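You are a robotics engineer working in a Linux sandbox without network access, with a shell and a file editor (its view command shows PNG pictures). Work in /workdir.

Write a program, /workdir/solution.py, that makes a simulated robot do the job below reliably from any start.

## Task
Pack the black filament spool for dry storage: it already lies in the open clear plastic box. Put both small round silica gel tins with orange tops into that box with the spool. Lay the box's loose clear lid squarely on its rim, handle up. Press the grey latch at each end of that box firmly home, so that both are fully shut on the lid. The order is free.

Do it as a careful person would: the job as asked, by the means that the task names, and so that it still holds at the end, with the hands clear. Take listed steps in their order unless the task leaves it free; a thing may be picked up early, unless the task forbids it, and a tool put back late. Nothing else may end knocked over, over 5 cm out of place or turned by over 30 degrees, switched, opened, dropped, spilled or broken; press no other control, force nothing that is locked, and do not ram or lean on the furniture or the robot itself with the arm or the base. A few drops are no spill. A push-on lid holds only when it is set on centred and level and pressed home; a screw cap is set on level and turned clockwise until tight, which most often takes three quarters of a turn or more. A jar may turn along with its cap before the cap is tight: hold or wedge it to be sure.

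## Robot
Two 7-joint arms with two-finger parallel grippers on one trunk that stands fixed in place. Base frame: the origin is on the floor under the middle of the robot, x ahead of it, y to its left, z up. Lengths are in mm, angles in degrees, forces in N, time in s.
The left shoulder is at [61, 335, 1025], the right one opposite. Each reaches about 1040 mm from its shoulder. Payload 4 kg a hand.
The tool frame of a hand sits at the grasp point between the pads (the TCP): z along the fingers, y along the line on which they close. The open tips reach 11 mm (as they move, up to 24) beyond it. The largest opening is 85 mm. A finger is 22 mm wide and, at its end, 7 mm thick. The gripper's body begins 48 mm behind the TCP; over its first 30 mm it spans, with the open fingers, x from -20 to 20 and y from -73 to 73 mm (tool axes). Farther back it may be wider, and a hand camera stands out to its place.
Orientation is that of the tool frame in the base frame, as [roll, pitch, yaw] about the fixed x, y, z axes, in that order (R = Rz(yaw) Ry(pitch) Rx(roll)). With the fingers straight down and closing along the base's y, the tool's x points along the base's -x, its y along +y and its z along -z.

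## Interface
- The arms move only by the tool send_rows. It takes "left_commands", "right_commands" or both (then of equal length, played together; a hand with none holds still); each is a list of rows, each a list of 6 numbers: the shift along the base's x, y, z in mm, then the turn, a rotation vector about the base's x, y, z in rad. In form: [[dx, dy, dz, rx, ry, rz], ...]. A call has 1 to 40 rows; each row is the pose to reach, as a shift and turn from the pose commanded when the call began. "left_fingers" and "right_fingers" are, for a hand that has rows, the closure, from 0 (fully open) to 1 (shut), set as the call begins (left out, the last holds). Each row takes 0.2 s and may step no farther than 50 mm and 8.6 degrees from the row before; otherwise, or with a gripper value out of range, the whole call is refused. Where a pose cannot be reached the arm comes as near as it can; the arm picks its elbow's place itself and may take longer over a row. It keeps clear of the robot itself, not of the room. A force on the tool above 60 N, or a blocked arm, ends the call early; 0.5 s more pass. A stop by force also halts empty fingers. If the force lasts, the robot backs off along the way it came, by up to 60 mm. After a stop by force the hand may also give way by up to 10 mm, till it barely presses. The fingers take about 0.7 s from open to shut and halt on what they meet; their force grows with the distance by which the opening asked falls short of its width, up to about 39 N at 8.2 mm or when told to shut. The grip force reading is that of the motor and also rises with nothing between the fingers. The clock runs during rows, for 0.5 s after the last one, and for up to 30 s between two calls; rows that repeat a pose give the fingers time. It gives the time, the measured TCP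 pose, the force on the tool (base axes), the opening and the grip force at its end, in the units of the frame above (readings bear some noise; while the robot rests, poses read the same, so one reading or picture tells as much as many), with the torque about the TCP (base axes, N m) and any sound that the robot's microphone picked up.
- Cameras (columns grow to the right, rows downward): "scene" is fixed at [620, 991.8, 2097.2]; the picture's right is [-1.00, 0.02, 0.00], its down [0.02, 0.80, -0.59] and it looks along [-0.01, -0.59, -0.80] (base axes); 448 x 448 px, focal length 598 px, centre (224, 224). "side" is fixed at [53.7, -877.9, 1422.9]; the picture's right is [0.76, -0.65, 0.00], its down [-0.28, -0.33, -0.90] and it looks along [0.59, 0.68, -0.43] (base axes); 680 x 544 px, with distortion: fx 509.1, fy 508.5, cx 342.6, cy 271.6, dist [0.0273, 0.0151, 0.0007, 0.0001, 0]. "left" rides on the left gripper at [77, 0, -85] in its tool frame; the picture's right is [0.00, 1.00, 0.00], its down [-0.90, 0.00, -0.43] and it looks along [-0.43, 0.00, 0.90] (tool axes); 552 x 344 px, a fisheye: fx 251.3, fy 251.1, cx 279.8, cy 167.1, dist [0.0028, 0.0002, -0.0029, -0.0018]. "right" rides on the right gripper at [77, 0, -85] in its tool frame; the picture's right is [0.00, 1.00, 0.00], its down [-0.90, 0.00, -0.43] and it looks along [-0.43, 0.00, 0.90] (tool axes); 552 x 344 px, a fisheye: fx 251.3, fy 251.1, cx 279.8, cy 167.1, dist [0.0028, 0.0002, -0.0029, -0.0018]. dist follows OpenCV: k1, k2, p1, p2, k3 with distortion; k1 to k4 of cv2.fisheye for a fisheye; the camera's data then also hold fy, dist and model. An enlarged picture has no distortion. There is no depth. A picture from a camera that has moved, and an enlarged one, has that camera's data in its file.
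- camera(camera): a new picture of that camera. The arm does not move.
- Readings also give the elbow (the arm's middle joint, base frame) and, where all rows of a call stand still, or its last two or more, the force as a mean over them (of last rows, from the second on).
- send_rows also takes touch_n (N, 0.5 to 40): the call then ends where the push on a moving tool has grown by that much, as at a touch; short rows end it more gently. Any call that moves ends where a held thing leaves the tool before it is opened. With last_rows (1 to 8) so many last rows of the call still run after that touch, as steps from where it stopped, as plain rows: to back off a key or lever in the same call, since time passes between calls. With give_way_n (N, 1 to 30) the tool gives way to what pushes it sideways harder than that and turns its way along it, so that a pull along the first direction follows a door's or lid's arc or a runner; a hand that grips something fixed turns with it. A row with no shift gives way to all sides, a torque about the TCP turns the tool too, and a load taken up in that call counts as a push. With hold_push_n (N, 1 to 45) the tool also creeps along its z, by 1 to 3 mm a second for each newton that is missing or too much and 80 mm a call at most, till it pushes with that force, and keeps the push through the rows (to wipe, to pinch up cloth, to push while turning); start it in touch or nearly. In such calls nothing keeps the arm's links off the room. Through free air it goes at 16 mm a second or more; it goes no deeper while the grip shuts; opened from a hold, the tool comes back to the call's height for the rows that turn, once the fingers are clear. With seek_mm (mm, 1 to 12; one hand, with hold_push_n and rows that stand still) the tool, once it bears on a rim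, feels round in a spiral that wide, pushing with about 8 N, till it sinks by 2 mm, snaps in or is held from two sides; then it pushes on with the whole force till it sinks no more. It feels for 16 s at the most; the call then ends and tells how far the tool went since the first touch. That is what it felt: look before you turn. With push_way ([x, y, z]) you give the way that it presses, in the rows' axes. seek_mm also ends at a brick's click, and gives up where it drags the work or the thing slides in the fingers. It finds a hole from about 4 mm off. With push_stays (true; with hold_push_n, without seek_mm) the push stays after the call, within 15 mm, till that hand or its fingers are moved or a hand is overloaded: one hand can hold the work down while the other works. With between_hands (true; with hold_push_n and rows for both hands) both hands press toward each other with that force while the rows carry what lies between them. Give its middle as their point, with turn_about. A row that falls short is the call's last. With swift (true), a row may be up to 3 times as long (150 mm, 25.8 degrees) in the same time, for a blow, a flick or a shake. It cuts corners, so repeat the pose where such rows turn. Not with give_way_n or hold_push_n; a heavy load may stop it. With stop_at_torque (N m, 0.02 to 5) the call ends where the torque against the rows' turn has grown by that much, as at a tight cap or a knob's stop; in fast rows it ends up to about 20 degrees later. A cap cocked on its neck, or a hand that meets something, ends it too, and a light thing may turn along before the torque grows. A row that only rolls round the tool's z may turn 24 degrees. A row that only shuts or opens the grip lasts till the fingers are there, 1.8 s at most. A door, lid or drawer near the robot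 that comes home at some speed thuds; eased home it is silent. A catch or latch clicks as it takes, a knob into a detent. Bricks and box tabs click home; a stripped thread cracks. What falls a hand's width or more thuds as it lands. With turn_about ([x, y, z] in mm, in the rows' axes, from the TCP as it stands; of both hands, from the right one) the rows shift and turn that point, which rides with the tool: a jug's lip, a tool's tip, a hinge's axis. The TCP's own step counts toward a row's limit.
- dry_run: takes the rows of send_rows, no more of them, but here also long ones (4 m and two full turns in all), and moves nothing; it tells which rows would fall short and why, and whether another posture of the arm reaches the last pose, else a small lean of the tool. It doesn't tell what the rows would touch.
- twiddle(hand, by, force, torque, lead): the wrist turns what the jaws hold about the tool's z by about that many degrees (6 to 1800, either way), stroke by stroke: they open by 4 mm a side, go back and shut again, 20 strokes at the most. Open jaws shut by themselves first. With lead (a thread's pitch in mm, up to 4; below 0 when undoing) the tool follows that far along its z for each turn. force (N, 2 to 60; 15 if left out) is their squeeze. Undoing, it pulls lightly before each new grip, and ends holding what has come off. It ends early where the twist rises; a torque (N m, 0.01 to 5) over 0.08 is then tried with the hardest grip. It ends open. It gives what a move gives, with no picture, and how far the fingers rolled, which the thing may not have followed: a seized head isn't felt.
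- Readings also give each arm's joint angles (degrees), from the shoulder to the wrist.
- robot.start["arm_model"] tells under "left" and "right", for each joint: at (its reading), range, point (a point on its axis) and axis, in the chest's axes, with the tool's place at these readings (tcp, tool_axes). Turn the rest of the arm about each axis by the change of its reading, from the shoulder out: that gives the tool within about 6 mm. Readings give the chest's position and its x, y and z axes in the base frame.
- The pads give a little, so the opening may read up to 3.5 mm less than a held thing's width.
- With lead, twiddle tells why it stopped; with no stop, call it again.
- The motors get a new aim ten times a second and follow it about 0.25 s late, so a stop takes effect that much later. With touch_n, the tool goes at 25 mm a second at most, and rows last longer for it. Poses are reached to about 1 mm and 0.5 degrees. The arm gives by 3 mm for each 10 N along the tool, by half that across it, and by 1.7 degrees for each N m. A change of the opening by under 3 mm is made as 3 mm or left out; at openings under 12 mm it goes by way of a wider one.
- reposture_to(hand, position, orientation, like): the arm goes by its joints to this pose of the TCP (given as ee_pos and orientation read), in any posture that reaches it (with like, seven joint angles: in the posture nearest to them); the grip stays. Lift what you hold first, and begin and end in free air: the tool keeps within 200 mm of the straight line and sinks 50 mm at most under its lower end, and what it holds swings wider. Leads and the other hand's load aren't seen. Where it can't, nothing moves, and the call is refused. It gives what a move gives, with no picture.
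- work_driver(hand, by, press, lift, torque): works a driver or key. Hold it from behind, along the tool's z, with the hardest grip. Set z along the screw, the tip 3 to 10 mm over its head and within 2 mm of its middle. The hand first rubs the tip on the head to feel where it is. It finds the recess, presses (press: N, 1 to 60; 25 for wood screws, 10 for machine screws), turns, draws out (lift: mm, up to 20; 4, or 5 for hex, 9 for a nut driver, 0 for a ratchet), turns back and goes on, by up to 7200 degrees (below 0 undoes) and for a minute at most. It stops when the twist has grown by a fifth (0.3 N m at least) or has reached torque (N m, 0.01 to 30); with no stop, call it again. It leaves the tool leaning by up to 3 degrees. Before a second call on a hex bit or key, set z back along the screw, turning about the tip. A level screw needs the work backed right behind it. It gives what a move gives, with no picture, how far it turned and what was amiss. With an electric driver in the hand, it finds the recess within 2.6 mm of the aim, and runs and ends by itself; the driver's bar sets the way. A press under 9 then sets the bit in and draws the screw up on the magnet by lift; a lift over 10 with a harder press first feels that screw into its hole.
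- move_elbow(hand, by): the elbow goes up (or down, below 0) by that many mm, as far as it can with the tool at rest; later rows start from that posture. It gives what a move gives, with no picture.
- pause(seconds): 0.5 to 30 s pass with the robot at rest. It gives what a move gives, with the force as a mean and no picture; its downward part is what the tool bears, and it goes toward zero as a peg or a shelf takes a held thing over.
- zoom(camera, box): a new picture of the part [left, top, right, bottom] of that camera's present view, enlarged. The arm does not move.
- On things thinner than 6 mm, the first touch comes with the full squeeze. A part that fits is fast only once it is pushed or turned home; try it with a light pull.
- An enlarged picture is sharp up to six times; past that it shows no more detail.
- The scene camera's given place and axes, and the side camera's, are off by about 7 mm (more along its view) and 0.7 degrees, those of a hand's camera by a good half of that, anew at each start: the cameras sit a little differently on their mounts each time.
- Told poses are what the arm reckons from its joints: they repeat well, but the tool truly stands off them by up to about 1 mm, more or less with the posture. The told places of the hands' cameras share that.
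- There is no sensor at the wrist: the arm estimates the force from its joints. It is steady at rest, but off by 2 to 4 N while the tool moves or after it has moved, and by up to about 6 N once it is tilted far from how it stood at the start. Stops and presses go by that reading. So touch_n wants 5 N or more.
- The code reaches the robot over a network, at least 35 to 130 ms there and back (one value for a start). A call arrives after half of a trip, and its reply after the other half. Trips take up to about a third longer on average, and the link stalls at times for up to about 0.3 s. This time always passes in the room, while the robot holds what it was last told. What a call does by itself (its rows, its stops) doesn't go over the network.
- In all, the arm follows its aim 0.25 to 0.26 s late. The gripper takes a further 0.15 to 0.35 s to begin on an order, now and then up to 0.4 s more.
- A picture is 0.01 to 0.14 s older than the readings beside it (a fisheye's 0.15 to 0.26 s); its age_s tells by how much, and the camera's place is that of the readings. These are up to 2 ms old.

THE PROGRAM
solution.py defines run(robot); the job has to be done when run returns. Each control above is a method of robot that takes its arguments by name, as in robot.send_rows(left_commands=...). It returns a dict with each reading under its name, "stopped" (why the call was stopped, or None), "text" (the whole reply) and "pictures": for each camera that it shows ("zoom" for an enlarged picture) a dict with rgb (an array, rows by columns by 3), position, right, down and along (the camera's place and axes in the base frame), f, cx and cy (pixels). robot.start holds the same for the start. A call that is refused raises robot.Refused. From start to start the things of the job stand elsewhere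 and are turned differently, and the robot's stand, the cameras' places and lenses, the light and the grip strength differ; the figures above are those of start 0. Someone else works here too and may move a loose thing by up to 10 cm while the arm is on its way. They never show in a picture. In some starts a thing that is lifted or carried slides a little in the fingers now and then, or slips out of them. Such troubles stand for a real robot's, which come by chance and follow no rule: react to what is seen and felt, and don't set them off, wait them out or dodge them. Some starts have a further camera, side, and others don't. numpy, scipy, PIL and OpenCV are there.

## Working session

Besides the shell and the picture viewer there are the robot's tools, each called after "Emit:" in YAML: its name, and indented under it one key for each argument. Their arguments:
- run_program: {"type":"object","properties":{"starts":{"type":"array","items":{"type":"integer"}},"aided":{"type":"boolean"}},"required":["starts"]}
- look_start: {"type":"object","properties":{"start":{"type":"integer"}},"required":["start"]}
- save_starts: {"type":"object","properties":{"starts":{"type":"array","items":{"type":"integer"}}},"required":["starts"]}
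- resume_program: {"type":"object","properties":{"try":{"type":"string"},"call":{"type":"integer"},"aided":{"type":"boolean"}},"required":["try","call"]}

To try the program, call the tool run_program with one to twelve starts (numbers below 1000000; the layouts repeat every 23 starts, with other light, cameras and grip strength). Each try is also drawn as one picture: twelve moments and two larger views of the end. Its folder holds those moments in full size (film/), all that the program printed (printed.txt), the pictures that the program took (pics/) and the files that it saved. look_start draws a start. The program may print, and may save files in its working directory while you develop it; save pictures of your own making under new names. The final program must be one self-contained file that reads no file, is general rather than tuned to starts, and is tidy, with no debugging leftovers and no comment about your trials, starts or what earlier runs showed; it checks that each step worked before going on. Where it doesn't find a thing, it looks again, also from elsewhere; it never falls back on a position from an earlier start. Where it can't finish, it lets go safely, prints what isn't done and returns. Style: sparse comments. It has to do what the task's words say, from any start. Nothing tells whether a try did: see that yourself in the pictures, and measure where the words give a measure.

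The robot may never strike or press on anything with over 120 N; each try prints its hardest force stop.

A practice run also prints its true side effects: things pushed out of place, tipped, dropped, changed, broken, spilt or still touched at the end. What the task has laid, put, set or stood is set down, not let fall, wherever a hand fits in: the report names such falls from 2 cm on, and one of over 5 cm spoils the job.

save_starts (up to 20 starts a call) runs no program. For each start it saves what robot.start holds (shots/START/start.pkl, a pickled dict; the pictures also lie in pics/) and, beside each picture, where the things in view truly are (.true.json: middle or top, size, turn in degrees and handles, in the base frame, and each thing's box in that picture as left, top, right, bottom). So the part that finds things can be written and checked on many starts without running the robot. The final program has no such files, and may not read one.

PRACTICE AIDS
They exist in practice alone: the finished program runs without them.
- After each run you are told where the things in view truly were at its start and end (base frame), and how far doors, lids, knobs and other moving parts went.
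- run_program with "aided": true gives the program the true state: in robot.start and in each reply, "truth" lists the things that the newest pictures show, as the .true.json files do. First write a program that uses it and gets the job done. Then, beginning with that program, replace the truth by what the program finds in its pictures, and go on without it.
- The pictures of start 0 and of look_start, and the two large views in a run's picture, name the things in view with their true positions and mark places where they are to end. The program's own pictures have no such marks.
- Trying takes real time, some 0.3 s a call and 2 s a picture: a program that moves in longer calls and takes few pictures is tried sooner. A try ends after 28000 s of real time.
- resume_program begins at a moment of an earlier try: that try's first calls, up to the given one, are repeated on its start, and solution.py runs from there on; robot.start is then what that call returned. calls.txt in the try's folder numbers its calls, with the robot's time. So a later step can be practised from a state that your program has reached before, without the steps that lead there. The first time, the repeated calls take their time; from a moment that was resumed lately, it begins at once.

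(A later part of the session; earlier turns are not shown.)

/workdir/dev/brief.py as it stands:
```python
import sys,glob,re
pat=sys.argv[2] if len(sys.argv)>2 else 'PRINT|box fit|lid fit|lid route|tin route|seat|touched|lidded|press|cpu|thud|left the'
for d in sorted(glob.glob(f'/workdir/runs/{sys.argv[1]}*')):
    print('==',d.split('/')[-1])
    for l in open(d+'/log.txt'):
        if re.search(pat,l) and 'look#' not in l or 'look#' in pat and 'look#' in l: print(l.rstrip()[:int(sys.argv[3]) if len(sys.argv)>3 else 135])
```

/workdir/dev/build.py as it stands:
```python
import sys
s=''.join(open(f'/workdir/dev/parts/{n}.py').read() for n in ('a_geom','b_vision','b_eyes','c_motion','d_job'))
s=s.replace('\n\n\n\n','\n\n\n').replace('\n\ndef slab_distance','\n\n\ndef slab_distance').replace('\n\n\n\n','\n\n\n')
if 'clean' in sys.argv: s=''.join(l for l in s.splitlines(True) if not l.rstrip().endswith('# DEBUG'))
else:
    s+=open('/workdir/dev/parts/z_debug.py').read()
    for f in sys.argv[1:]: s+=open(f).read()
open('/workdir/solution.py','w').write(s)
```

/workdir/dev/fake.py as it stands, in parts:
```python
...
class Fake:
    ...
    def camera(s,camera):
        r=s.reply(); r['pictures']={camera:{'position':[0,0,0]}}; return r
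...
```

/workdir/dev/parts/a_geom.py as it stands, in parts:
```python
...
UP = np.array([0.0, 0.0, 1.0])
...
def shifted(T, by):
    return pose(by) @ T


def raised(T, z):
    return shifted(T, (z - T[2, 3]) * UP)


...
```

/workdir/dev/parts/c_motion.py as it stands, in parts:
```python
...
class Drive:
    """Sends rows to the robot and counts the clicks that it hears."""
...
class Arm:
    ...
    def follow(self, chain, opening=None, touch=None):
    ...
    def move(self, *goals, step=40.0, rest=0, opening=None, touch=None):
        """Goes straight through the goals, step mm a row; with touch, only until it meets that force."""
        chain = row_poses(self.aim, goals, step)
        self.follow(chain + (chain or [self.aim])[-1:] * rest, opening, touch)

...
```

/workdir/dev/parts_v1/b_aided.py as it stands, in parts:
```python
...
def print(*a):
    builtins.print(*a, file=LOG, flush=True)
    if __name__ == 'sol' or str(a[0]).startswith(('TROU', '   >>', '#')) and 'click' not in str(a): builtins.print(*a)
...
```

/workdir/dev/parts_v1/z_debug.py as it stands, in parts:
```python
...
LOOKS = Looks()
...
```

Emit:
run_program:
  starts: [13,14,9,11,10,0]

```text
start 13: the program ran to its end; ended at 322 s after 121 calls; force stops 0; side effects: none; picture: runs/024_start13/film.png
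truly, at the start (base frame, mm): silica gel tin middle [530.0, 500.0, 751.0], turned -90.0 degrees; low storage box top [750.0, 150.0, 744.0], turned 0.0 degrees; silica gel tin middle [530.0, 430.0, 751.0], turned -90.0 degrees; low storage box lid middle [720.0, -330.0, 765.0], turned 83.0 degrees; low storage box rim top [750.0, 150.0, 980.0], turned 0.0 degrees; low storage box front latch middle [750.0, -132.0, 950.0], turned to 70.0 degrees (shut 0.0, open 70.0); low storage box back latch middle [750.0, 432.0, 950.0], turned to 70.0 degrees (shut 0.0, open 70.0)
truly, at the end (base frame, mm): silica gel tin middle [725.0, 273.0, 755.0], turned -135.0 degrees; low storage box top [749.0, 149.0, 744.0], turned 0.0 degrees; silica gel tin middle [800.0, 249.0, 755.0], turned -97.0 degrees; low storage box lid middle [749.0, 150.0, 993.0], turned 0.0 degrees; low storage box rim top [749.0, 149.0, 980.0], turned 0.0 degrees; low storage box front latch middle [750.0, -104.0, 972.0], turned to 0.0 degrees (shut 0.0, open 70.0); low storage box back latch middle [748.0, 402.0, 972.0], turned to 0.0 degrees (shut 0.0, open 70.0); shaft coupler middle [1016.0, -414.0, 949.0], turned -90.0 degrees; mouse mat middle [775.0, 635.0, 741.0], turned -87.0 degrees; filament spool middle [760.0, 41.0, 775.0], turned 0.0 degrees; mouse middle [730.0, 675.0, 761.0], turned -65.0 degrees; shaft coupler middle [1019.0, -448.0, 949.0], turned -107.0 degrees; bed spring middle [1014.0, -411.0, 884.0], turned -97.0 degrees; low storage box middle [749.0, 149.0, 860.0], turned 0.0 degrees; bed spring middle [1013.0, -437.0, 884.0], turned -87.0 degrees; orange organiser top row left drawer middle [1054.0, -448.0, 948.0], slid to 0.0 (shut 0.0, open 80.0)
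truly, parts that move: low storage box front latch turns from 0 (shut) to 70 (open) degrees: 70 at the start, -0 to 70 on the way, 0 at the end; low storage box back latch turns from 0 (shut) to 70 (open) degrees: 70 at the start, -0 to 70 on the way, 0 at the end; left desk unit top drawer slides from 0 (shut) to 400 (open) mm: 0 at the start, 0 to 0 on the way, 0 at the end; left desk unit fourth drawer slides from 0 (shut) to 400 (open) mm: 0 at the start, 0 to 0 on the way, 0 at the end; mouse wheel turns from 0 (shut) to 360 (open) degrees: 0 at the start, 0 to 0 on the way, 0 at the end; orange organiser top row left drawer slides from 0 (shut) to 80 (open) mm: 0 at the start, 0 to 0 on the way, 0 at the end; orange organiser second row left drawer slides from 0 (shut) to 80 (open) mm: 0 at the start, 0 to 0 on the way, 0 at the end; orange organiser top row right drawer slides from 0 (shut) to 80 (open) mm: 0 at the start, 0 to 0 on the way, 0 at the end

start 14: the program ran to its end; ended at 266 s after 98 calls; force stops 0; side effects: none; picture: runs/024_start14/film.png
truly, at the start (base frame, mm): silica gel tin middle [92.0, 658.0, 751.0], turned -45.0 degrees; low storage box top [495.0, 566.0, 744.0], turned 45.0 degrees; silica gel tin middle [242.0, 511.0, 751.0], turned 12.0 degrees; low storage box lid middle [834.0, 198.0, 765.0], turned -45.0 degrees; low storage box rim top [495.0, 566.0, 980.0], turned 45.0 degrees; low storage box front latch middle [694.0, 366.0, 950.0], turned to 70.0 degrees (shut 0.0, open 70.0); low storage box back latch middle [295.0, 765.0, 950.0], turned to 70.0 degrees (shut 0.0, open 70.0)
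truly, at the end (base frame, mm): silica gel tin middle [370.0, 619.0, 755.0], turned -45.0 degrees; low storage box top [495.0, 567.0, 744.0], turned 45.0 degrees; silica gel tin middle [459.0, 678.0, 755.0], turned 2.0 degrees; low storage box lid middle [497.0, 567.0, 993.0], turned 45.0 degrees; low storage box rim top [495.0, 567.0, 980.0], turned 45.0 degrees; low storage box front latch middle [675.0, 389.0, 972.0], turned to 0.0 degrees (shut 0.0, open 70.0); low storage box back latch middle [315.0, 744.0, 972.0], turned to 0.0 degrees (shut 0.0, open 70.0); mouse mat middle [169.0, 926.0, 741.0], turned -42.0 degrees; mouse middle [109.0, 923.0, 761.0], turned -20.0 degrees; filament spool middle [579.0, 498.0, 775.0], turned 45.0 degrees; low storage box middle [495.0, 567.0, 860.0], turned 45.0 degrees; shaft coupler middle [1082.0, 356.0, 949.0], turned -45.0 degrees; shaft coupler middle [1108.0, 334.0, 949.0], turned -62.0 degrees
truly, parts that move: low storage box front latch turns from 0 (shut) to 70 (open) degrees: 70 at the start, -0 to 70 on the way, 0 at the end; low storage box back latch turns from 0 (shut) to 70 (open) degrees: 70 at the start, -0 to 70 on the way, 0 at the end; mouse wheel turns from 0 (shut) to 360 (open) degrees: 0 at the start, 0 to 0 on the way, 0 at the end; left desk unit top drawer slides from 0 (shut) to 400 (open) mm: 0 at the start, 0 to 0 on the way, 0 at the end; left desk unit fourth drawer slides from 0 (shut) to 400 (open) mm: 0 at the start, 0 to 0 on the way, 0 at the end; middle desk unit top drawer slides from 0 (shut) to 400 (open) mm: 0 at the start, 0 to 0 on the way, 0 at the end; middle desk unit fourth drawer slides from 0 (shut) to 400 (open) mm: 0 at the start, 0 to 0 on the way, 0 at the end; middle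 desk unit middle drawer slides from 0 (shut) to 400 (open) mm: 0 at the start, 0 to 0 on the way, 0 at the end

start 9: the program ran to its end; ended at 351 s after 150 calls; force stops 0; side effects: silica on the floor; silica was dropped, not set down; silica gel tin was let fall 78 cm into its place; picture: runs/024_start9/film.png
truly, at the start (base frame, mm): silica gel tin middle [92.0, 658.0, 751.0], turned -45.0 degrees; low storage box top [495.0, 566.0, 744.0], turned 45.0 degrees; silica gel tin middle [276.0, 491.0, 751.0], turned 124.0 degrees; low storage box lid middle [834.0, 198.0, 765.0], turned -45.0 degrees; low storage box rim top [495.0, 566.0, 980.0], turned 45.0 degrees; low storage box front latch middle [695.0, 366.0, 950.0], turned to 70.0 degrees (shut 0.0, open 70.0); low storage box back latch middle [295.0, 765.0, 950.0], turned to 70.0 degrees (shut 0.0, open 70.0)
truly, at the end (base frame, mm): silica gel tin middle [149.0, 569.0, 11.0], turned -99.0 degrees; low storage box top [491.0, 568.0, 744.0], turned 45.0 degrees; silica gel tin middle [416.0, 715.0, 755.0], turned 135.0 degrees; low storage box lid middle [491.0, 569.0, 993.0], turned 45.0 degrees; low storage box rim top [491.0, 568.0, 980.0], turned 45.0 degrees; low storage box front latch middle [669.0, 388.0, 972.0], turned to 0.0 degrees (shut 0.0, open 70.0); low storage box back latch middle [312.0, 747.0, 972.0], turned to 0.0 degrees (shut 0.0, open 70.0); mouse wheel middle [120.0, 951.0, 770.0], turned to 0.0 degrees (shut 0.0, open 360.0); mouse mat middle [170.0, 926.0, 741.0], turned -42.0 degrees; mouse middle [110.0, 923.0, 761.0], turned -20.0 degrees; filament spool middle [574.0, 498.0, 775.0], turned 45.0 degrees; low storage box middle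 [491.0, 568.0, 860.0], turned 45.0 degrees; shaft coupler middle [1082.0, 355.0, 949.0], turned -45.0 degrees
truly, parts that move: low storage box front latch turns from 0 (shut) to 70 (open) degrees: 70 at the start, 0 to 70 on the way, 0 at the end; low storage box back latch turns from 0 (shut) to 70 (open) degrees: 70 at the start, -0 to 70 on the way, 0 at the end; mouse wheel turns from 0 (shut) to 360 (open) degrees: 0 at the start, 0 to 0 on the way, 0 at the end; desk light power switch slides from 0 (shut) to 14 (open) mm: 14 at the start, 14 to 14 on the way, 14 at the end; orange organiser top row left drawer slides from 0 (shut) to 80 (open) mm: 0 at the start, 0 to 0 on the way, 0 at the end; portal printer print head slides from -135 (shut) to 135 (open) mm: -110 at the start, -110 to -110 on the way, -110 at the end; orange organiser second row left drawer slides from 0 (shut) to 80 (open) mm: 0 at the start, 0 to 0 on the way, 0 at the end; orange organiser top row right drawer slides from 0 (shut) to 80 (open) mm: 0 at the start, 0 to 0 on the way, 0 at the end
46 The left arm stopped: stopped in row 6 (left hand): the held thing left the tool; the commanded pose is now the measured one.
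195 A tin was not found.
231 A tin was not found.
231 Not done: the tins are not both in the box.

start 11: the program ran to its end; ended at 336 s after 125 calls; force stops 0; side effects: none; picture: runs/024_start11/film.png
truly, at the start (base frame, mm): silica gel tin middle [226.0, 539.0, 751.0], turned 50.0 degrees; low storage box top [495.0, 566.0, 744.0], turned 45.0 degrees; silica gel tin middle [141.0, 608.0, 751.0], turned -45.0 degrees; low storage box lid middle [834.0, 198.0, 765.0], turned -45.0 degrees; low storage box rim top [495.0, 566.0, 980.0], turned 45.0 degrees; low storage box front latch middle [695.0, 366.0, 950.0], turned to 70.0 degrees (shut 0.0, open 70.0); low storage box back latch middle [295.0, 765.0, 950.0], turned to 70.0 degrees (shut 0.0, open 70.0); low storage box middle [495.0, 566.0, 860.0], turned 45.0 degrees
truly, at the end (base frame, mm): silica gel tin middle [421.0, 602.0, 755.0], turned 90.0 degrees; low storage box top [493.0, 568.0, 744.0], turned 45.0 degrees; silica gel tin middle [438.0, 693.0, 755.0], turned 52.0 degrees; low storage box lid middle [493.0, 569.0, 993.0], turned 45.0 degrees; low storage box rim top [493.0, 568.0, 980.0], turned 45.0 degrees; low storage box front latch middle [673.0, 389.0, 972.0], turned to 0.0 degrees (shut 0.0, open 70.0); low storage box back latch middle [314.0, 746.0, 972.0], turned to 0.0 degrees (shut 0.0, open 70.0); mouse mat middle [170.0, 926.0, 741.0], turned -42.0 degrees; mouse middle [110.0, 923.0, 761.0], turned -20.0 degrees; filament spool middle [577.0, 498.0, 775.0], turned 45.0 degrees; low storage box middle [493.0, 568.0, 860.0], turned 45.0 degrees; shaft coupler middle [1082.0, 355.0, 949.0], turned -45.0 degrees
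truly, parts that move: low storage box front latch turns from 0 (shut) to 70 (open) degrees: 70 at the start, 0 to 70 on the way, 0 at the end; low storage box back latch turns from 0 (shut) to 70 (open) degrees: 70 at the start, -0 to 70 on the way, 0 at the end; left desk unit top drawer slides from 0 (shut) to 400 (open) mm: 0 at the start, 0 to 0 on the way, 0 at the end; left desk unit fourth drawer slides from 0 (shut) to 400 (open) mm: 0 at the start, 0 to 0 on the way, 0 at the end; middle desk unit top drawer slides from 0 (shut) to 400 (open) mm: 0 at the start, 0 to 0 on the way, 0 at the end; left desk unit middle drawer slides from 0 (shut) to 400 (open) mm: 0 at the start, 0 to 0 on the way, 0 at the end; middle desk unit fourth drawer slides from 0 (shut) to 400 (open) mm: 0 at the start, 0 to 0 on the way, 0 at the end; middle desk unit middle drawer slides from 0 (shut) to 400 (open) mm: 0 at the start, 0 to 0 on the way, 0 at the end
79 The left arm could not change its posture: it found no way there; nothing moved.

start 10: the program ran to its end; ended at 250 s after 104 calls; force stops 0; side effects: none; picture: runs/024_start10/film.png
truly, at the start (base frame, mm): silica gel tin middle [577.0, 531.0, 751.0], turned -90.0 degrees; low storage box top [800.0, 150.0, 744.0], turned 0.0 degrees; silica gel tin middle [588.0, 312.0, 751.0], turned 161.0 degrees; low storage box lid middle [780.0, -350.0, 765.0], turned -90.0 degrees; low storage box rim top [800.0, 150.0, 980.0], turned 0.0 degrees; low storage box front latch middle [800.0, -132.0, 950.0], turned to 70.0 degrees (shut 0.0, open 70.0); low storage box back latch middle [800.0, 432.0, 950.0], turned to 70.0 degrees (shut 0.0, open 70.0)
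truly, at the end (base frame, mm): silica gel tin middle [824.0, 271.0, 755.0], turned -89.0 degrees; low storage box top [801.0, 147.0, 744.0], turned 1.0 degrees; silica gel tin middle [874.0, 222.0, 755.0], turned 162.0 degrees; low storage box lid middle [800.0, 148.0, 993.0], turned 1.0 degrees; low storage box rim top [801.0, 147.0, 980.0], turned 1.0 degrees; low storage box front latch middle [804.0, -107.0, 972.0], turned to 0.0 degrees (shut 0.0, open 70.0); low storage box back latch middle [798.0, 400.0, 972.0], turned to 0.0 degrees (shut 0.0, open 70.0); filament spool middle [812.0, 39.0, 775.0], turned 1.0 degrees; shaft coupler middle [1067.0, -414.0, 949.0], turned -90.0 degrees; mouse wheel middle [807.0, 688.0, 770.0], turned to 0.0 degrees (shut 0.0, open 360.0); mouse mat middle [825.0, 635.0, 741.0], turned -87.0 degrees; mouse middle [780.0, 675.0, 761.0], turned -65.0 degrees; low storage box middle [801.0, 147.0, 860.0], turned 1.0 degrees; shaft coupler middle [1069.0, -448.0, 949.0], turned -107.0 degrees; bed spring middle [1064.0, -411.0, 884.0], turned -97.0 degrees; bed spring middle [1063.0, -437.0, 884.0], turned -87.0 degrees
truly, parts that move: low storage box front latch turns from 0 (shut) to 70 (open) degrees: 70 at the start, -0 to 70 on the way, 0 at the end; low storage box back latch turns from 0 (shut) to 70 (open) degrees: 70 at the start, -0 to 70 on the way, 0 at the end; mouse wheel turns from 0 (shut) to 360 (open) degrees: 0 at the start, 0 to 0 on the way, 0 at the end; desk light power switch slides from 0 (shut) to 14 (open) mm: 14 at the start, 14 to 14 on the way, 14 at the end; office chair seat turns from 0 (shut) to 360 (open) degrees: -0 at the start, -0 to -0 on the way, -0 at the end; left desk unit top drawer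 slides from 0 (shut) to 400 (open) mm: 0 at the start, 0 to 0 on the way, 0 at the end; left desk unit fourth drawer slides from 0 (shut) to 400 (open) mm: 0 at the start, 0 to 0 on the way, 0 at the end; orange organiser top row left drawer slides from 0 (shut) to 80 (open) mm: 0 at the start, 0 to 0 on the way, 0 at the end

start 0: the program ran to its end; ended at 265 s after 104 calls; force stops 0; side effects: none; picture: runs/024_start0/film.png
truly, at the start (base frame, mm): silica gel tin middle [584.0, 492.0, 751.0], turned 89.0 degrees; low storage box top [800.0, 100.0, 744.0], turned 0.0 degrees; silica gel tin middle [581.0, 275.0, 751.0], turned 94.0 degrees; low storage box lid middle [780.0, -400.0, 765.0], turned -90.0 degrees; low storage box rim top [800.0, 100.0, 980.0], turned 0.0 degrees; low storage box front latch middle [800.0, -182.0, 950.0], turned to 70.0 degrees (shut 0.0, open 70.0); low storage box back latch middle [800.0, 382.0, 950.0], turned to 70.0 degrees (shut 0.0, open 70.0)
truly, at the end (base frame, mm): silica gel tin middle [826.0, 222.0, 755.0], turned 75.0 degrees; low storage box top [802.0, 97.0, 744.0], turned 0.0 degrees; silica gel tin middle [876.0, 173.0, 755.0], turned 43.0 degrees; low storage box lid middle [800.0, 96.0, 993.0], turned 0.0 degrees; low storage box rim top [802.0, 97.0, 980.0], turned 0.0 degrees; low storage box front latch middle [803.0, -156.0, 972.0], turned to 0.0 degrees (shut 0.0, open 70.0); low storage box back latch middle [800.0, 350.0, 972.0], turned to 0.0 degrees (shut 0.0, open 70.0); shaft coupler middle [1066.0, -464.0, 949.0], turned -90.0 degrees; filament spool middle [812.0, -11.0, 775.0], turned 0.0 degrees; mouse mat middle [825.0, 585.0, 741.0], turned -87.0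 degrees; mouse middle [780.0, 625.0, 761.0], turned -65.0 degrees; low storage box middle [802.0, 97.0, 860.0], turned 0.0 degrees; shaft coupler middle [1069.0, -498.0, 949.0], turned -107.0 degrees; bed spring middle [1064.0, -461.0, 884.0], turned -97.0 degrees; bed spring middle [1063.0, -487.0, 884.0], turned -87.0 degrees; orange organiser top row left drawer middle [1104.0, -498.0, 948.0], slid to 0.0 (shut 0.0, open 80.0)
truly, parts that move: low storage box front latch turns from 0 (shut) to 70 (open) degrees: 70 at the start, -0 to 70 on the way, 0 at the end; low storage box back latch turns from 0 (shut) to 70 (open) degrees: 70 at the start, -0 to 70 on the way, 0 at the end; mouse wheel turns from 0 (shut) to 360 (open) degrees: 0 at the start, 0 to 0 on the way, 0 at the end; office chair seat turns from 0 (shut) to 360 (open) degrees: -0 at the start, -0 to -0 on the way, -0 at the end; left desk unit top drawer slides from 0 (shut) to 400 (open) mm: 0 at the start, 0 to 0 on the way, 0 at the end; left desk unit fourth drawer slides from 0 (shut) to 400 (open) mm: 0 at the start, 0 to 0 on the way, 0 at the end; orange organiser top row left drawer slides from 0 (shut) to 80 (open) mm: 0 at the start, 0 to 0 on the way, 0 at the end; middle desk unit top drawer slides from 0 (shut) to 400 (open) mm: 0 at the start, 0 to 0 on the way, 0 at the end
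```

```bash
cd /workdir/dev; sed -n 1,48p /workdir/runs/024_start9/log.txt | cut -c1-200; sed -n 10,22p /workdir/runs/024_start9/calls.txt; ls /workdir/runs/024_start9/film; python3 brief.py 024 'PRINT|slid|seat|touched|lid on box|press|cpu|thud|left the' 150 | head -70
```

```text
    0 look#0 call 1 study_box.box_guesses scene
    0 box seen <476.9 557.7 740.0 |45.0> 0.67
    0 view left [477 558 980] 0 [<434.5 535.0 1275.9 |28.2> 4.7 None]
    9 look#1 call 3 study_box.views left
    9 box seen <497.3 561.4 740.0 |45.5> 0.76
    9 view left [497 561 980] -45 [<393.8 594.1 1259.4 |-17.6> 9.3 None]
   14 look#2 call 5 study_box.views left
   14 view left [497 561 980] 45 [<447.7 404.8 1230.7 |72.4> 8.0 None]
   14 park right [<404.2 -333.1 1190.0 |60.0> 578 [9.2 0.98 18.9 80 -9.7 95 68]]
   24 look#3 call 9 study_box.views left
   24 box fit left <493.1 565.3 740.0 |45.2> [0.77 0.75 0.70] [0.72 0.70 0.72] {-1: 70, 1: 70}
   24 tins [[[274 491] 0.26]]
   24 tins [[[276 492] 0.25] [[110 691] 0.15] [[911 375] 0.09]]
   24 tins [[[90 657] 0.27]]
   24 tin route left 11.3 None [[<89.7 657.2 765.1 |75.0> 0.00] [<369.2 617.9 769.1 |75.0> 0.00]]
   33 look#4 call 11 move_tin.follow_box scene
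   33 follow 0.67 0.67 2.63
   37 look#5 call 13 pack_tins.move_tin left
   37 tins [[[90 656] 0.56]]
   43 grasp 48.0 <90.8 656.2 765.6 |75.0> [1.92 -0.39 0.16]
   46   >> call 17 ['heard: thud'] stopped in row 6 (left hand): the held thing left the tool; the commanded pose i
   46 PRINT The left arm stopped: stopped in row 6 (left hand): the held thing left the tool; the commanded pose is now the measured one.
   48   >> call 18 ['heard: thud'] None
   54 view left [493 565 980] 0 [<397.4 514.3 1259.4 |28.1> 4.0 None]
   58 look#6 call 23 study_box.views left
   58 box seen <494.2 565.4 740.0 |45.2> 0.76
   58 box fit left <494.3 565.3 740.0 |45.2> [0.76] [0.73] {-1: 70, 1: 70}
   58 tins [[[274 490] 0.14]]
   58 look#7 call 24 survey_tins.tin_guesses scene
   58 tins [[[256 488] 0.23] [[1166 138] 0.08]]
   58 view left [256 488 751] 0 [<217.6 458.4 1126.9 |37.9> 0.00 None]
   63 look#8 call 26 survey_tins.views left
   63 tins [[[275 492] 0.47]]
   63 look#9 call 27 survey_tins.tin_guesses side
   63 tins [[[278 506] 0.33] [[1121 54] 0.13] [[304 -7.5] 0.08]]
   63 view left [1121 54 751] 0 [<829.0 130.1 1085.1 |-14.6> 18.0 None]
   69 look#10 call 29 survey_tins.views left
   69 tins []
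   69 view left [402 657 762] 0 [<310.7 571.3 1119.7 |43.1> 4.0 None]
   76 look#11 call 32 survey_tins.views left
   76 tins []
   76 view left [587 474 762] 0 [<465.7 441.4 1119.7 |15.0> 4.0 None]
   78 look#12 call 34 survey_tins.views left
   78 tins []
   78 view left [140 635 762] 0 [<127.4 588.4 1137.9 |74.2> 0.00 None]
   82 look#13 call 36 survey_tins.views left
   82 tins [[[276 491] 0.39]]
   82 view left [353 423 762] 0 [<307.5 409.2 1137.9 |17.1> 0.00 None]
10 33.3 s send_rows
11 33.4 s camera
12 36.6 s send_rows
13 36.8 s camera
14 40.5 s send_rows
15 42.9 s send_rows
16 44.6 s send_rows
17 46.4 s send_rows
18 47.8 s send_rows
19 50.6 s send_rows
20 52.7 s send_rows
21 54.1 s send_rows
22 57.8 s send_rows
00_0s.png
01_24s.png
02_46s.png
03_60s.png
04_89s.png
05_116s.png
06_143s.png
07_189s.png
08_225s.png
09_250s.png
10_307s.png
11_351s.png
== 024_start0
  180 touched [0.36 -0.70 0.28] [1.03 -1.18 -2.47]
  188 seat 8 [-0.44 -1.10 0.08] 9.4
  213 lid on box <799.2 100.7 740.0 |0.0> <-1.2 -2.0 226.6 |0.1> 0.26 0.92 0.62 2.76 {-1: 70, 1: 70}
  260 press [15.6 24.0] -4.0 2
  264 cpu 32.6
== 024_start10
  177 touched [-0.21 -0.46 12.0] [-2.80 1.60 0.70]
  186 seat 8 [0.79 -1.36 0.08] 9.6
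  204 lid on box <798.9 150.7 740.0 |0.1> <2.2 -0.4 228.3 |0.0> 1.32 0.94 0.68 2.32 {-1: 70, 1: 70}
  245 press [15.5 22.4] -4.4 2
  250 cpu 33.1
== 024_start11
   79 PRINT The left arm could not change its posture: it found no way there; nothing moved.
  263 touched [0.75 0.85 12.7] [-1.20 -2.20 -0.60]
  271 seat 8 [0.65 -0.75 0.30] 9.9
  286 lid on box <492.5 568.2 740.0 |45.0> <1.2 4.1 223.8 |0.4> 0.28 0.95 0.57 6.1 {-1: 70, 1: 70}
  330 press [19.3 15.0] 5.4 2
  336 cpu 69
== 024_start13
  143 slide route right 18.7 None 15.0 [<737.1 -333.7 1090.0 |82.7> <805.1 -342.4 834.3 |82.7> <817.9 -344.1 786.0 |82.7> <817.9 -344.1 791.0 |82.7> <
  191 slid <607.7 -387.6 791.1 |-90.4> 9.6 [-0.60 -0.90 -1.30]
  246 touched [-0.07 0.67 1.40] [-0.48 -0.28 3.0]
  255 seat 8 [-1.07 0.27 0.30] 10.0
  277 lid on box <749.6 149.3 740.0 |-0.1> <1.2 1.5 226.4 |-0.1> 0.38 0.80 0.55 2.50 {-1: 70, 1: 70}
  317 press [15.3 20.5] 1.88 2
  322 cpu 36.4
== 024_start14
  180 touched [0.44 -0.57 10.0] [-1.00 -0.50 -0.10]
  188 seat 8 [1.44 -0.97 0.20] 9.7
  216 lid on box <495.1 568.3 740.0 |44.9> <2.0 0.5 224.3 |0.2> 0.39 1.02 0.60 3.3 {-1: 70, 1: 70}
  261 press [23.2 15.7] 4.6 2
  266 cpu 30.4
== 024_start9
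   46   >> call 17 ['heard: thud'] stopped in row 6 (left hand): the held thing left the tool; the commanded pose i
   46 PRINT The left arm stopped: stopped in row 6 (left hand): the held thing left the tool; the commanded pose is now the measured one.
   48   >> call 18 ['heard: thud'] None
  195 PRINT A tin was not found.
  231 PRINT A tin was not found.
  231 PRINT Not done: the tins are not both in the box.
  278 touched [0.60 -0.46 14.3] [2.30 -2.80 -1.20]
  286 seat 8 [0.20 0.04 1.90] 10.0
  300 lid on box <492.9 567.1 740.0 |45.0> <-1.3 3.2 226.0 |-0.3> 0.43 0.87 0.61 4.7 {-1: 70, 1: 70}
  346 press [25.9 14.2] 6.6 2
  351 cpu 37.0
```

View /workdir/runs/024_start9/film.png

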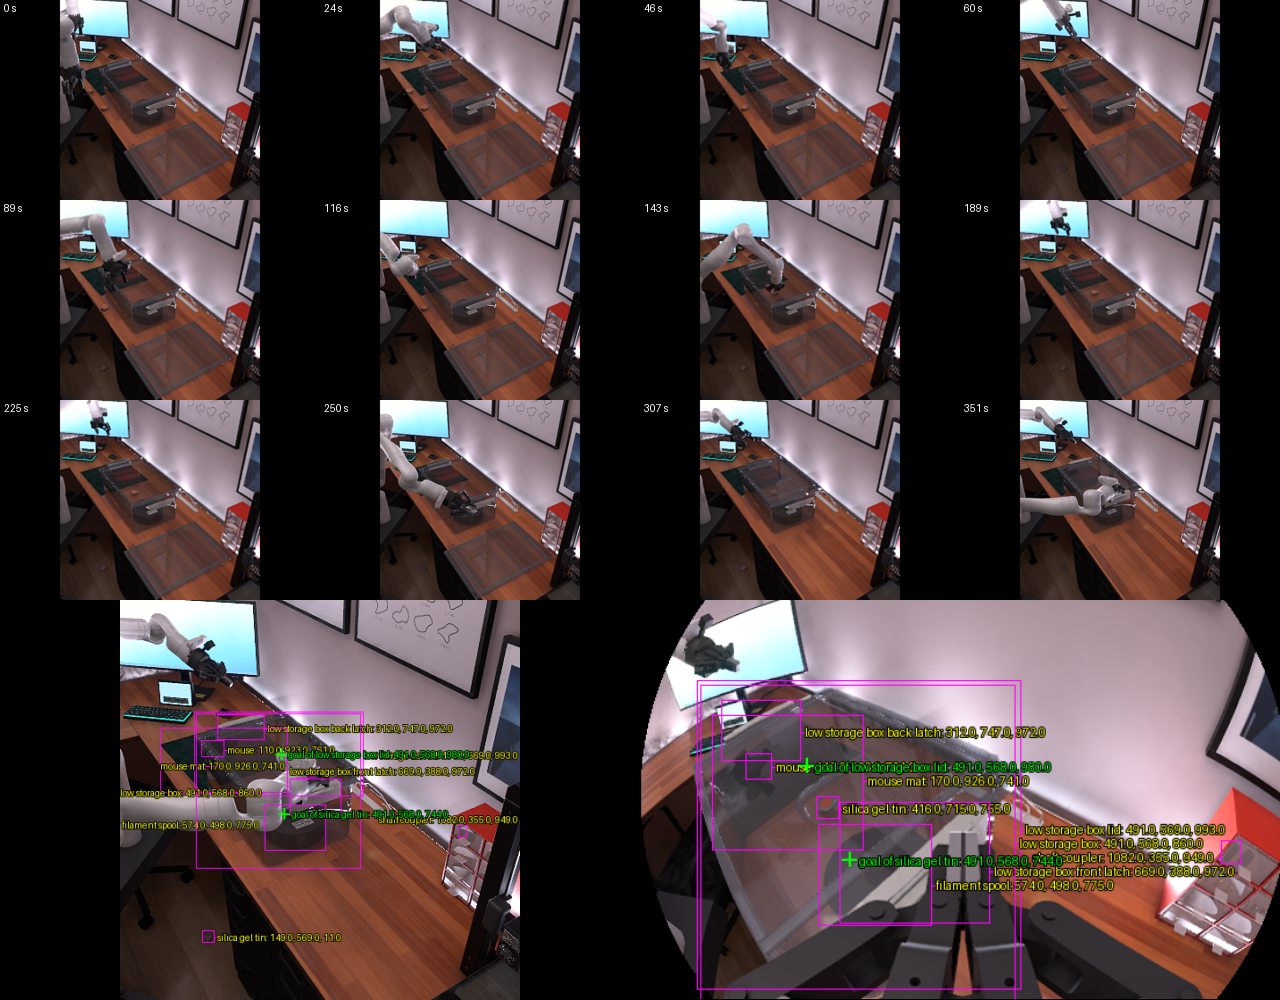

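```bash
cd /workdir/dev; cat > e_slip.py <<'EOF'

def run(robot):
    np.set_printoptions(suppress=True, precision=1, legacy='1.25')
    d = Drive(robot); L = Arm(d, 'left')
    def st(tag):
        r = robot.camera(camera='left')
        builtins.print(tag, 'tcp', L.at[:3, 3], 'w', L.width, [(o['centre'], o.get('tilt')) for o in r['truth'] if o['name'].startswith('silica') and o['centre'][0] < 230])
    L.move(rest=6, opening=OPEN); st('grip')
    base = L.aim
    try:
        for z in range(STRIDE, 200, STRIDE):
            L.move(shifted(base, z * UP), step=STEP); st(z)
    except Trouble as t:
        builtins.print(str(t)[:70]); st('lost'); L.move(rest=8); st('later')
OPEN, STRIDE, STEP = 0, 15, 10
EOF
python3 build.py e_slip.py
```

```text
(no output)
```

Emit:
resume_program:
  try: "024_start9"
  call: 14
  aided: true

```text
start 9: the program ran to its end; ended at 58 s after 28 calls; force stops 0; side effects: silica is still touched; picture: runs/025_start9/film.png
truly, at the start (base frame, mm): silica gel tin middle [92.0, 658.0, 751.0], turned -45.0 degrees; low storage box top [495.0, 566.0, 744.0], turned 45.0 degrees; silica gel tin middle [276.0, 491.0, 751.0], turned 124.0 degrees; low storage box lid middle [834.0, 198.0, 765.0], turned -45.0 degrees; low storage box rim top [495.0, 566.0, 980.0], turned 45.0 degrees; low storage box front latch middle [695.0, 366.0, 950.0], turned to 70.0 degrees (shut 0.0, open 70.0); low storage box back latch middle [295.0, 765.0, 950.0], turned to 70.0 degrees (shut 0.0, open 70.0)
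truly, at the end (base frame, mm): silica gel tin middle [91.0, 658.0, 935.0], turned -45.0 degrees; low storage box top [495.0, 566.0, 744.0], turned 45.0 degrees; silica gel tin middle [276.0, 491.0, 751.0], turned 124.0 degrees; low storage box lid middle [834.0, 198.0, 765.0], turned -45.0 degrees; low storage box rim top [495.0, 566.0, 980.0], turned 45.0 degrees; low storage box front latch middle [695.0, 366.0, 950.0], turned to 70.0 degrees (shut 0.0, open 70.0); low storage box back latch middle [295.0, 765.0, 950.0], turned to 70.0 degrees (shut 0.0, open 70.0); mouse middle [110.0, 923.0, 761.0], turned -20.0 degrees; desk light power switch middle [232.0, 505.0, 694.0], slid to 14.0 (shut 0.0, open 14.0); mouse wheel middle [120.0, 951.0, 770.0], turned to 0.0 degrees (shut 0.0, open 360.0); mouse mat middle [170.0, 926.0, 741.0], turned -42.0 degrees; low storage box middle [495.0, 566.0, 860.0], turned 45.0 degrees
truly, parts that move: low storage box front latch turns from 0 (shut) to 70 (open) degrees: 70 at the start, 70 to 70 on the way, 70 at the end; low storage box back latch turns from 0 (shut) to 70 (open) degrees: 70 at the start, 70 to 70 on the way, 70 at the end; mouse wheel turns from 0 (shut) to 360 (open) degrees: 0 at the start, 0 to 0 on the way, 0 at the end; desk light power switch slides from 0 (shut) to 14 (open) mm: 14 at the start, 14 to 14 on the way, 14 at the end
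grip tcp [ 90.8 656.2 765.4] w 48.0 [([91.0, 658.0, 751.0], 0)]
15 tcp [ 90.  656.2 780. ] w 48.0 [([91.0, 658.0, 766.0], 0)]
30 tcp [ 90.5 656.4 795. ] w 48.0 [([91.0, 658.0, 781.0], 0)]
45 tcp [ 90.2 656.9 810.1] w 48.0 [([91.0, 658.0, 796.0], 0)]
60 tcp [ 90.9 656.1 825. ] w 48.0 [([91.0, 658.0, 811.0], 0)]
75 tcp [ 90.6 655.9 840.6] w 48.0 [([91.0, 658.0, 826.0], 0)]
90 tcp [ 90.5 656.1 854.5] w 48.0 [([91.0, 658.0, 829.0], 1)]
105 tcp [ 90.9 655.8 869.6] w 48.0 [([91.0, 658.0, 845.0], 1)]
120 tcp [ 90.1 655.8 885.1] w 48.0 [([91.0, 658.0, 860.0], 1)]
135 tcp [ 90.4 656.3 900. ] w 48.0 [([91.0, 658.0, 875.0], 1)]
150 tcp [ 90.5 656.2 914.5] w 48.0 [([91.0, 658.0, 889.0], 1)]
165 tcp [ 90.2 656.2 929.7] w 48.0 [([91.0, 658.0, 905.0], 1)]
180 tcp [ 90.4 656.4 945.6] w 48.0 [([91.0, 658.0, 920.0], 1)]
195 tcp [ 90.6 656.7 959.9] w 48.0 [([91.0, 658.0, 935.0], 1)]
```

```bash
cd /workdir/dev; cat > e_slip.py <<'EOF'

def run(robot):
    np.set_printoptions(suppress=True, precision=1, legacy='1.25')
    d = Drive(robot); L = Arm(d, 'left')
    def st(tag):
        r = robot.camera(camera='left')
        tins = [o for o in r['truth'] if o['name'].startswith('silica') and o['centre'][0] < 230]
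        builtins.print('%.0f' % LOOKS.t, tag, 'w', L.width, [(np.array(o['centre']) - L.at[:3, 3], o.get('tilt')) for o in tins])
        return tins
    base = L.aim
    for k in range(7):
        L.move(rest=6, opening=0)
        try:
            L.move(shifted(base, 35 * UP), step=10)
            L.move(shifted(base, 275 * UP), step=STEP, rest=2); st('up')
            L.move(shifted(base, 30 * UP), step=STEP); L.move(base, step=5, touch=8)
        except Trouble as t:
            builtins.print(str(t)[:70], L.at[2, 3] - base[2, 3]); st('lost'); L.move(rest=8, opening=74); T = st('later')
            if not T or T[0]['centre'][2] < 700 or T[0].get('tilt', 0) > 20: return
            base = shifted(base, np.r_[np.array(T[0]['centre'][:2]) - base[:2, 3], 0]); L.move(raised(base, L.aim[2, 3]))
        L.move(rest=6, opening=74); L.move(base, step=10)
STEP = 12
EOF
python3 build.py e_slip.py
```

```text
(no output)
```

Emit:
resume_program:
  try: "024_start9"
  call: 14
  aided: true

```text
start 9: the program ran to its end; ended at 189 s after 56 calls; force stops 0; side effects: none; picture: runs/026_start9/film.png
truly, at the start (base frame, mm): silica gel tin middle [92.0, 658.0, 751.0], turned -45.0 degrees; low storage box top [495.0, 566.0, 744.0], turned 45.0 degrees; silica gel tin middle [276.0, 491.0, 751.0], turned 124.0 degrees; low storage box lid middle [834.0, 198.0, 765.0], turned -45.0 degrees; low storage box rim top [495.0, 566.0, 980.0], turned 45.0 degrees; low storage box front latch middle [695.0, 366.0, 950.0], turned to 70.0 degrees (shut 0.0, open 70.0); low storage box back latch middle [295.0, 765.0, 950.0], turned to 70.0 degrees (shut 0.0, open 70.0)
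truly, at the end (base frame, mm): silica gel tin middle [91.0, 657.0, 751.0], turned -31.0 degrees; low storage box top [495.0, 566.0, 744.0], turned 45.0 degrees; silica gel tin middle [276.0, 491.0, 751.0], turned 124.0 degrees; low storage box lid middle [834.0, 198.0, 765.0], turned -45.0 degrees; low storage box rim top [495.0, 566.0, 980.0], turned 45.0 degrees; low storage box front latch middle [695.0, 366.0, 950.0], turned to 70.0 degrees (shut 0.0, open 70.0); low storage box back latch middle [295.0, 765.0, 950.0], turned to 70.0 degrees (shut 0.0, open 70.0); desk light power switch middle [232.0, 505.0, 694.0], slid to 14.0 (shut 0.0, open 14.0); mouse middle [110.0, 923.0, 761.0], turned -20.0 degrees; mouse mat middle [170.0, 926.0, 741.0], turned -42.0 degrees; mouse wheel middle [120.0, 951.0, 770.0], turned to 0.0 degrees (shut 0.0, open 360.0); low storage box middle [495.0, 566.0, 860.0], turned 45.0 degrees
truly, parts that move: low storage box front latch turns from 0 (shut) to 70 (open) degrees: 70 at the start, 70 to 70 on the way, 70 at the end; low storage box back latch turns from 0 (shut) to 70 (open) degrees: 70 at the start, 70 to 70 on the way, 70 at the end; desk light power switch slides from 0 (shut) to 14 (open) mm: 14 at the start, 14 to 14 on the way, 14 at the end; mouse wheel turns from 0 (shut) to 360 (open) degrees: 0 at the start, 0 to 0 on the way, 0 at the end
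0 up w 48.0 [(array([  0.3,   1.7, -13.6]), 0)]
0 up w 47.6 [(array([  0.8,   1.7, -15. ]), 0)]
0 up w 47.2 [(array([  0.5,   1.6, -13.9]), 0)]
0 up w 47.2 [(array([  0.6,   1.7, -14.2]), 0)]
0 up w 47.2 [(array([  0.9,   1.9, -14. ]), 0)]
0 up w 47.2 [(array([  0.3,   1. , -14.8]), 0)]
0 up w 46.4 [(array([  0.6,   1.5, -14.2]), 0)]
```

```bash
cd /workdir/dev; python3 brief.py 022 'placed|grasp|left the' 110 | grep -v 'grasp 0.00' | awk '/==/{printf "\n%s: ",$2} /placed/{printf "placed %s %s %s %s; ",$3,$4,$5,$6} /left the/{printf "LOST; "}'; python3 brief.py 024 'placed|left the' 110 | awk '/==/{printf "\n%s: ",$2} /placed/{printf "placed %s %s %s %s; ",$3,$4,$5,$6} /left the/{printf "LOST; "}'; echo; grep -h 'look tin_\(held\|across\)' /workdir/runs/019_start*/log.txt | cut -c1-150 | head -30
```

```text
022_start0: placed 47.9 [0.45 -0.03 -0.35]; placed 46.9 [0.01 -0.19 0.26]; 
022_start10: placed 48.0 [0.71 0.05 0.35]; placed 46.8 [0.16 -0.09 -0.14]; 
022_start11: placed 47.2 [0.71 -0.14 -0.15]; placed 47.6 [0.33 0.58 0.53]; placed 48.0 [0.30 -0.28 0.07]; 
022_start14: placed 46.4 [1.82 0.34 5.8]; placed 47.7 [0.04 -0.24 0.03]; 
022_start20: placed 48.0 [0.46 -0.75 0.35]; placed 47.6 [0.54 -0.16 0.16]; 
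022_start4: placed 47.6 [0.79 -0.03 0.22]; placed 47.6 [0.17 -0.19 -0.63]; 
022_start8: placed 47.2 [0.33 -0.33 -0.08]; placed 46.4 [0.27 0.30 3.3]; 
022_start9: placed 48.0 [0.41 -0.61 12.8]; placed 48.0 [-0.78 0.01 -0.44]; placed 46.4 [-1.21 -2.65 9.9]; 
024_start0: placed 47.9 [0.31 -0.06 0.05]; placed 46.9 [0.18 0.46 -0.24]; 
024_start10: placed 46.4 [0.31 -0.03 0.25]; placed 46.8 [0.01 0.16 0.36]; 
024_start11: placed 47.6 [0.14 0.27 0.15]; placed 46.8 [0.74 0.30 0.43]; placed 46.3 [-0.25 -1.38 4.5]; 
024_start13: placed 48.1 [0.13 -0.24 0.22]; placed 47.7 [-0.11 -0.02 0.45]; 
024_start14: placed 46.4 [0.51 -0.00 0.22]; placed 47.1 [0.47 -0.05 0.17]; 
024_start9: LOST; LOST; placed 46.4 [0.22 -0.04 1.07]; 
look tin_held right box [495. 566.] 45.0 lid [834.0, 198.0, 765.0] -45.0 0 tins [[227.0, 539.0, 763.0], [141.0, 608.0, 751.0]] {-1: 70.0, 1: 70.0}
look tin_across right box [495. 566.] 45.0 lid [834.0, 198.0, 765.0] -45.0 0 tins [[381.0, 364.0, 763.0], [141.0, 608.0, 751.0]] {-1: 70.0, 1: 70.0}
look tin_held left box [495. 566.] 45.0 lid [834.0, 198.0, 765.0] -45.0 0 tins [[382.0, 383.0, 762.0], [141.0, 608.0, 751.0]] {-1: 70.0, 1: 70.0}
look tin_across left box [495. 566.] 45.0 lid [834.0, 198.0, 765.0] -45.0 0 tins [[443.0, 571.0, 1016.0], [141.0, 608.0, 751.0]] {-1: 70.0, 1: 70.0}
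look tin_held left box [495. 566.] 45.0 lid [834.0, 198.0, 765.0] -45.0 0 tins [[444.0, 723.0, 755.0], [142.0, 608.0, 763.0]] {-1: 70.0, 1: 70.0}
look tin_across left box [495. 566.] 45.0 lid [834.0, 198.0, 765.0] -45.0 0 tins [[444.0, 723.0, 755.0], [374.0, 652.0, 1023.0]] {-1: 70.0, 1: 70.0}
look tin_held left box [750. 100.] 0.0 lid [730.0, -400.0, 765.0] -90.0 0 tins [[530.0, 451.0, 763.0], [536.0, 253.0, 751.0]] {-1: 70.0, 1: 70.0}
look tin_across left box [750. 100.] 0.0 lid [730.0, -400.0, 765.0] -90.0 0 tins [[680.0, 214.0, 1023.0], [536.0, 253.0, 751.0]] {-1: 70.0, 1: 70.0}
look tin_held left box [750. 100.] 0.0 lid [730.0, -400.0, 765.0] -90.0 0 tins [[726.0, 226.0, 755.0], [535.0, 254.0, 763.0]] {-1: 70.0, 1: 70.0}
look tin_across left box [750. 100.] 0.0 lid [730.0, -400.0, 765.0] -90.0 0 tins [[726.0, 226.0, 755.0], [670.0, 201.0, 1022.0]] {-1: 70.0, 1: 70.0}
look tin_held left box [495. 566.] 45.0 lid [834.0, 198.0, 765.0] -45.0 0 tins [[92.0, 656.0, 762.0], [242.0, 511.0, 751.0]] {-1: 70.0, 1: 70.0}
look tin_across left box [495. 566.] 45.0 lid [834.0, 198.0, 765.0] -45.0 0 tins [[418.0, 619.0, 1023.0], [242.0, 511.0, 751.0]] {-1: 70.0, 1: 70.0}
look tin_held left box [750. 100.] 0.0 lid [730.0, -400.0, 765.0] -90.0 0 tins [[530.0, 450.0, 763.0], [536.0, 292.0, 751.0]] {-1: 70.0, 1: 70.0}
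look tin_across left box [750. 100.] 0.0 lid [730.0, -400.0, 765.0] -90.0 0 tins [[679.0, 211.0, 1024.0], [536.0, 292.0, 751.0]] {-1: 70.0, 1: 70.0}
look tin_held left box [750. 100.] 0.0 lid [730.0, -400.0, 765.0] -90.0 0 tins [[725.0, 224.0, 755.0], [536.0, 292.0, 763.0]] {-1: 70.0, 1: 70.0}
look tin_across left box [750. 100.] 0.0 lid [730.0, -400.0, 765.0] -90.0 0 tins [[725.0, 224.0, 755.0], [667.0, 252.0, 1023.0]] {-1: 70.0, 1: 70.0}
look tin_held left box [750. 150.] 0.0 lid [700.0, -337.0, 765.0] -94.0 0 tins [[530.0, 500.0, 763.0], [530.0, 430.0, 751.0]] {-1: 70.0, 1: 70.0}
look tin_across left box [750. 150.] 0.0 lid [700.0, -337.0, 765.0] -94.0 0 tins [[679.0, 263.0, 1024.0], [530.0, 430.0, 751.0]] {-1: 70.0, 1: 70.0}
look tin_held left box [750. 150.] 0.0 lid [700.0, -337.0, 765.0] -94.0 0 tins [[725.0, 275.0, 755.0], [530.0, 430.0, 763.0]] {-1: 70.0, 1: 70.0}
look tin_across left box [750. 150.] 0.0 lid [700.0, -337.0, 765.0] -94.0 0 tins [[725.0, 275.0, 755.0], [690.0, 274.0, 1023.0]] {-1: 70.0, 1: 70.0}
look tin_held left box [495. 566.] 45.0 lid [834.0, 198.0, 765.0] -45.0 0 tins [[92.0, 658.0, 763.0], [276.0, 491.0, 751.0]] {-1: 70.0, 1: 70.0}
look tin_held left box [495. 566.] 45.0 lid [834.0, 198.0, 765.0] -45.0 0 tins [[100.0, 647.0, 763.0], [276.0, 491.0, 751.0]] {-1: 70.0, 1: 70.0}
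look tin_across left box [495. 566.] 45.0 lid [834.0, 198.0, 765.0] -45.0 0 tins [[419.0, 619.0, 1024.0], [276.0, 491.0, 751.0]] {-1: 70.0, 1: 70.0}
```

```bash
cd /workdir/dev; cat > e_slip.py <<'EOF'

def run(robot):
    np.set_printoptions(suppress=True, precision=1, legacy='1.25')
    d = Drive(robot); L = Arm(d, 'left')
    def st(tag):
        r = robot.camera(camera='left')
        tins = [o for o in r['truth'] if o['name'].startswith('silica') and o['centre'][0] < 230]
        builtins.print(tag, 'w', L.width, [(o['centre'], np.array(o['centre']) - L.at[:3, 3], o.get('tilt')) for o in tins])
        return tins
    base = shifted(L.aim, -DEEP * UP)
    L.follow([base] * 6, opening=OPEN)
    try:
        L.move(shifted(base, 5 * UP), shifted(base, 35 * UP), step=10)
        L.move(shifted(base, 275 * UP), step=STEP, rest=2); st('up')
    except Trouble as t:
        builtins.print(str(t)[:70], L.at[2, 3] - base[2, 3]); st('lost'); L.move(rest=8, opening=74); T = st('later')
DEEP, OPEN, STEP = 0, 43, 30
EOF
python3 build.py e_slip.py
```

```text
(no output)
```

Emit:
resume_program:
  try: "024_start9"
  call: 14
  aided: true

```text
start 9: the program ran to its end; ended at 48 s after 4 calls; force stops 0; side effects: silica is still touched; picture: runs/027_start9/film.png
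truly, at the start (base frame, mm): silica gel tin middle [92.0, 658.0, 751.0], turned -45.0 degrees; low storage box top [495.0, 566.0, 744.0], turned 45.0 degrees; silica gel tin middle [276.0, 491.0, 751.0], turned 124.0 degrees; low storage box lid middle [834.0, 198.0, 765.0], turned -45.0 degrees; low storage box rim top [495.0, 566.0, 980.0], turned 45.0 degrees; low storage box front latch middle [695.0, 366.0, 950.0], turned to 70.0 degrees (shut 0.0, open 70.0); low storage box back latch middle [295.0, 765.0, 950.0], turned to 70.0 degrees (shut 0.0, open 70.0)
truly, at the end (base frame, mm): silica gel tin middle [91.0, 658.0, 1025.0], turned -41.0 degrees; low storage box top [495.0, 566.0, 744.0], turned 45.0 degrees; silica gel tin middle [276.0, 491.0, 751.0], turned 124.0 degrees; low storage box lid middle [834.0, 198.0, 765.0], turned -45.0 degrees; low storage box rim top [495.0, 566.0, 980.0], turned 45.0 degrees; low storage box front latch middle [695.0, 366.0, 950.0], turned to 70.0 degrees (shut 0.0, open 70.0); low storage box back latch middle [295.0, 765.0, 950.0], turned to 70.0 degrees (shut 0.0, open 70.0); mouse middle [110.0, 923.0, 761.0], turned -20.0 degrees; mouse wheel middle [120.0, 951.0, 770.0], turned to 0.0 degrees (shut 0.0, open 360.0); desk light power switch middle [232.0, 505.0, 694.0], slid to 14.0 (shut 0.0, open 14.0); mouse mat middle [170.0, 926.0, 741.0], turned -42.0 degrees
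truly, parts that move: low storage box front latch turns from 0 (shut) to 70 (open) degrees: 70 at the start, 70 to 70 on the way, 70 at the end; low storage box back latch turns from 0 (shut) to 70 (open) degrees: 70 at the start, 70 to 70 on the way, 70 at the end; desk light power switch slides from 0 (shut) to 14 (open) mm: 14 at the start, 14 to 14 on the way, 14 at the end; mouse wheel turns from 0 (shut) to 360 (open) degrees: 0 at the start, 0 to 0 on the way, 0 at the end
up w 47.6 [([91.0, 658.0, 1025.0], array([  0.3,   1.9, -15.1]), 0)]
```

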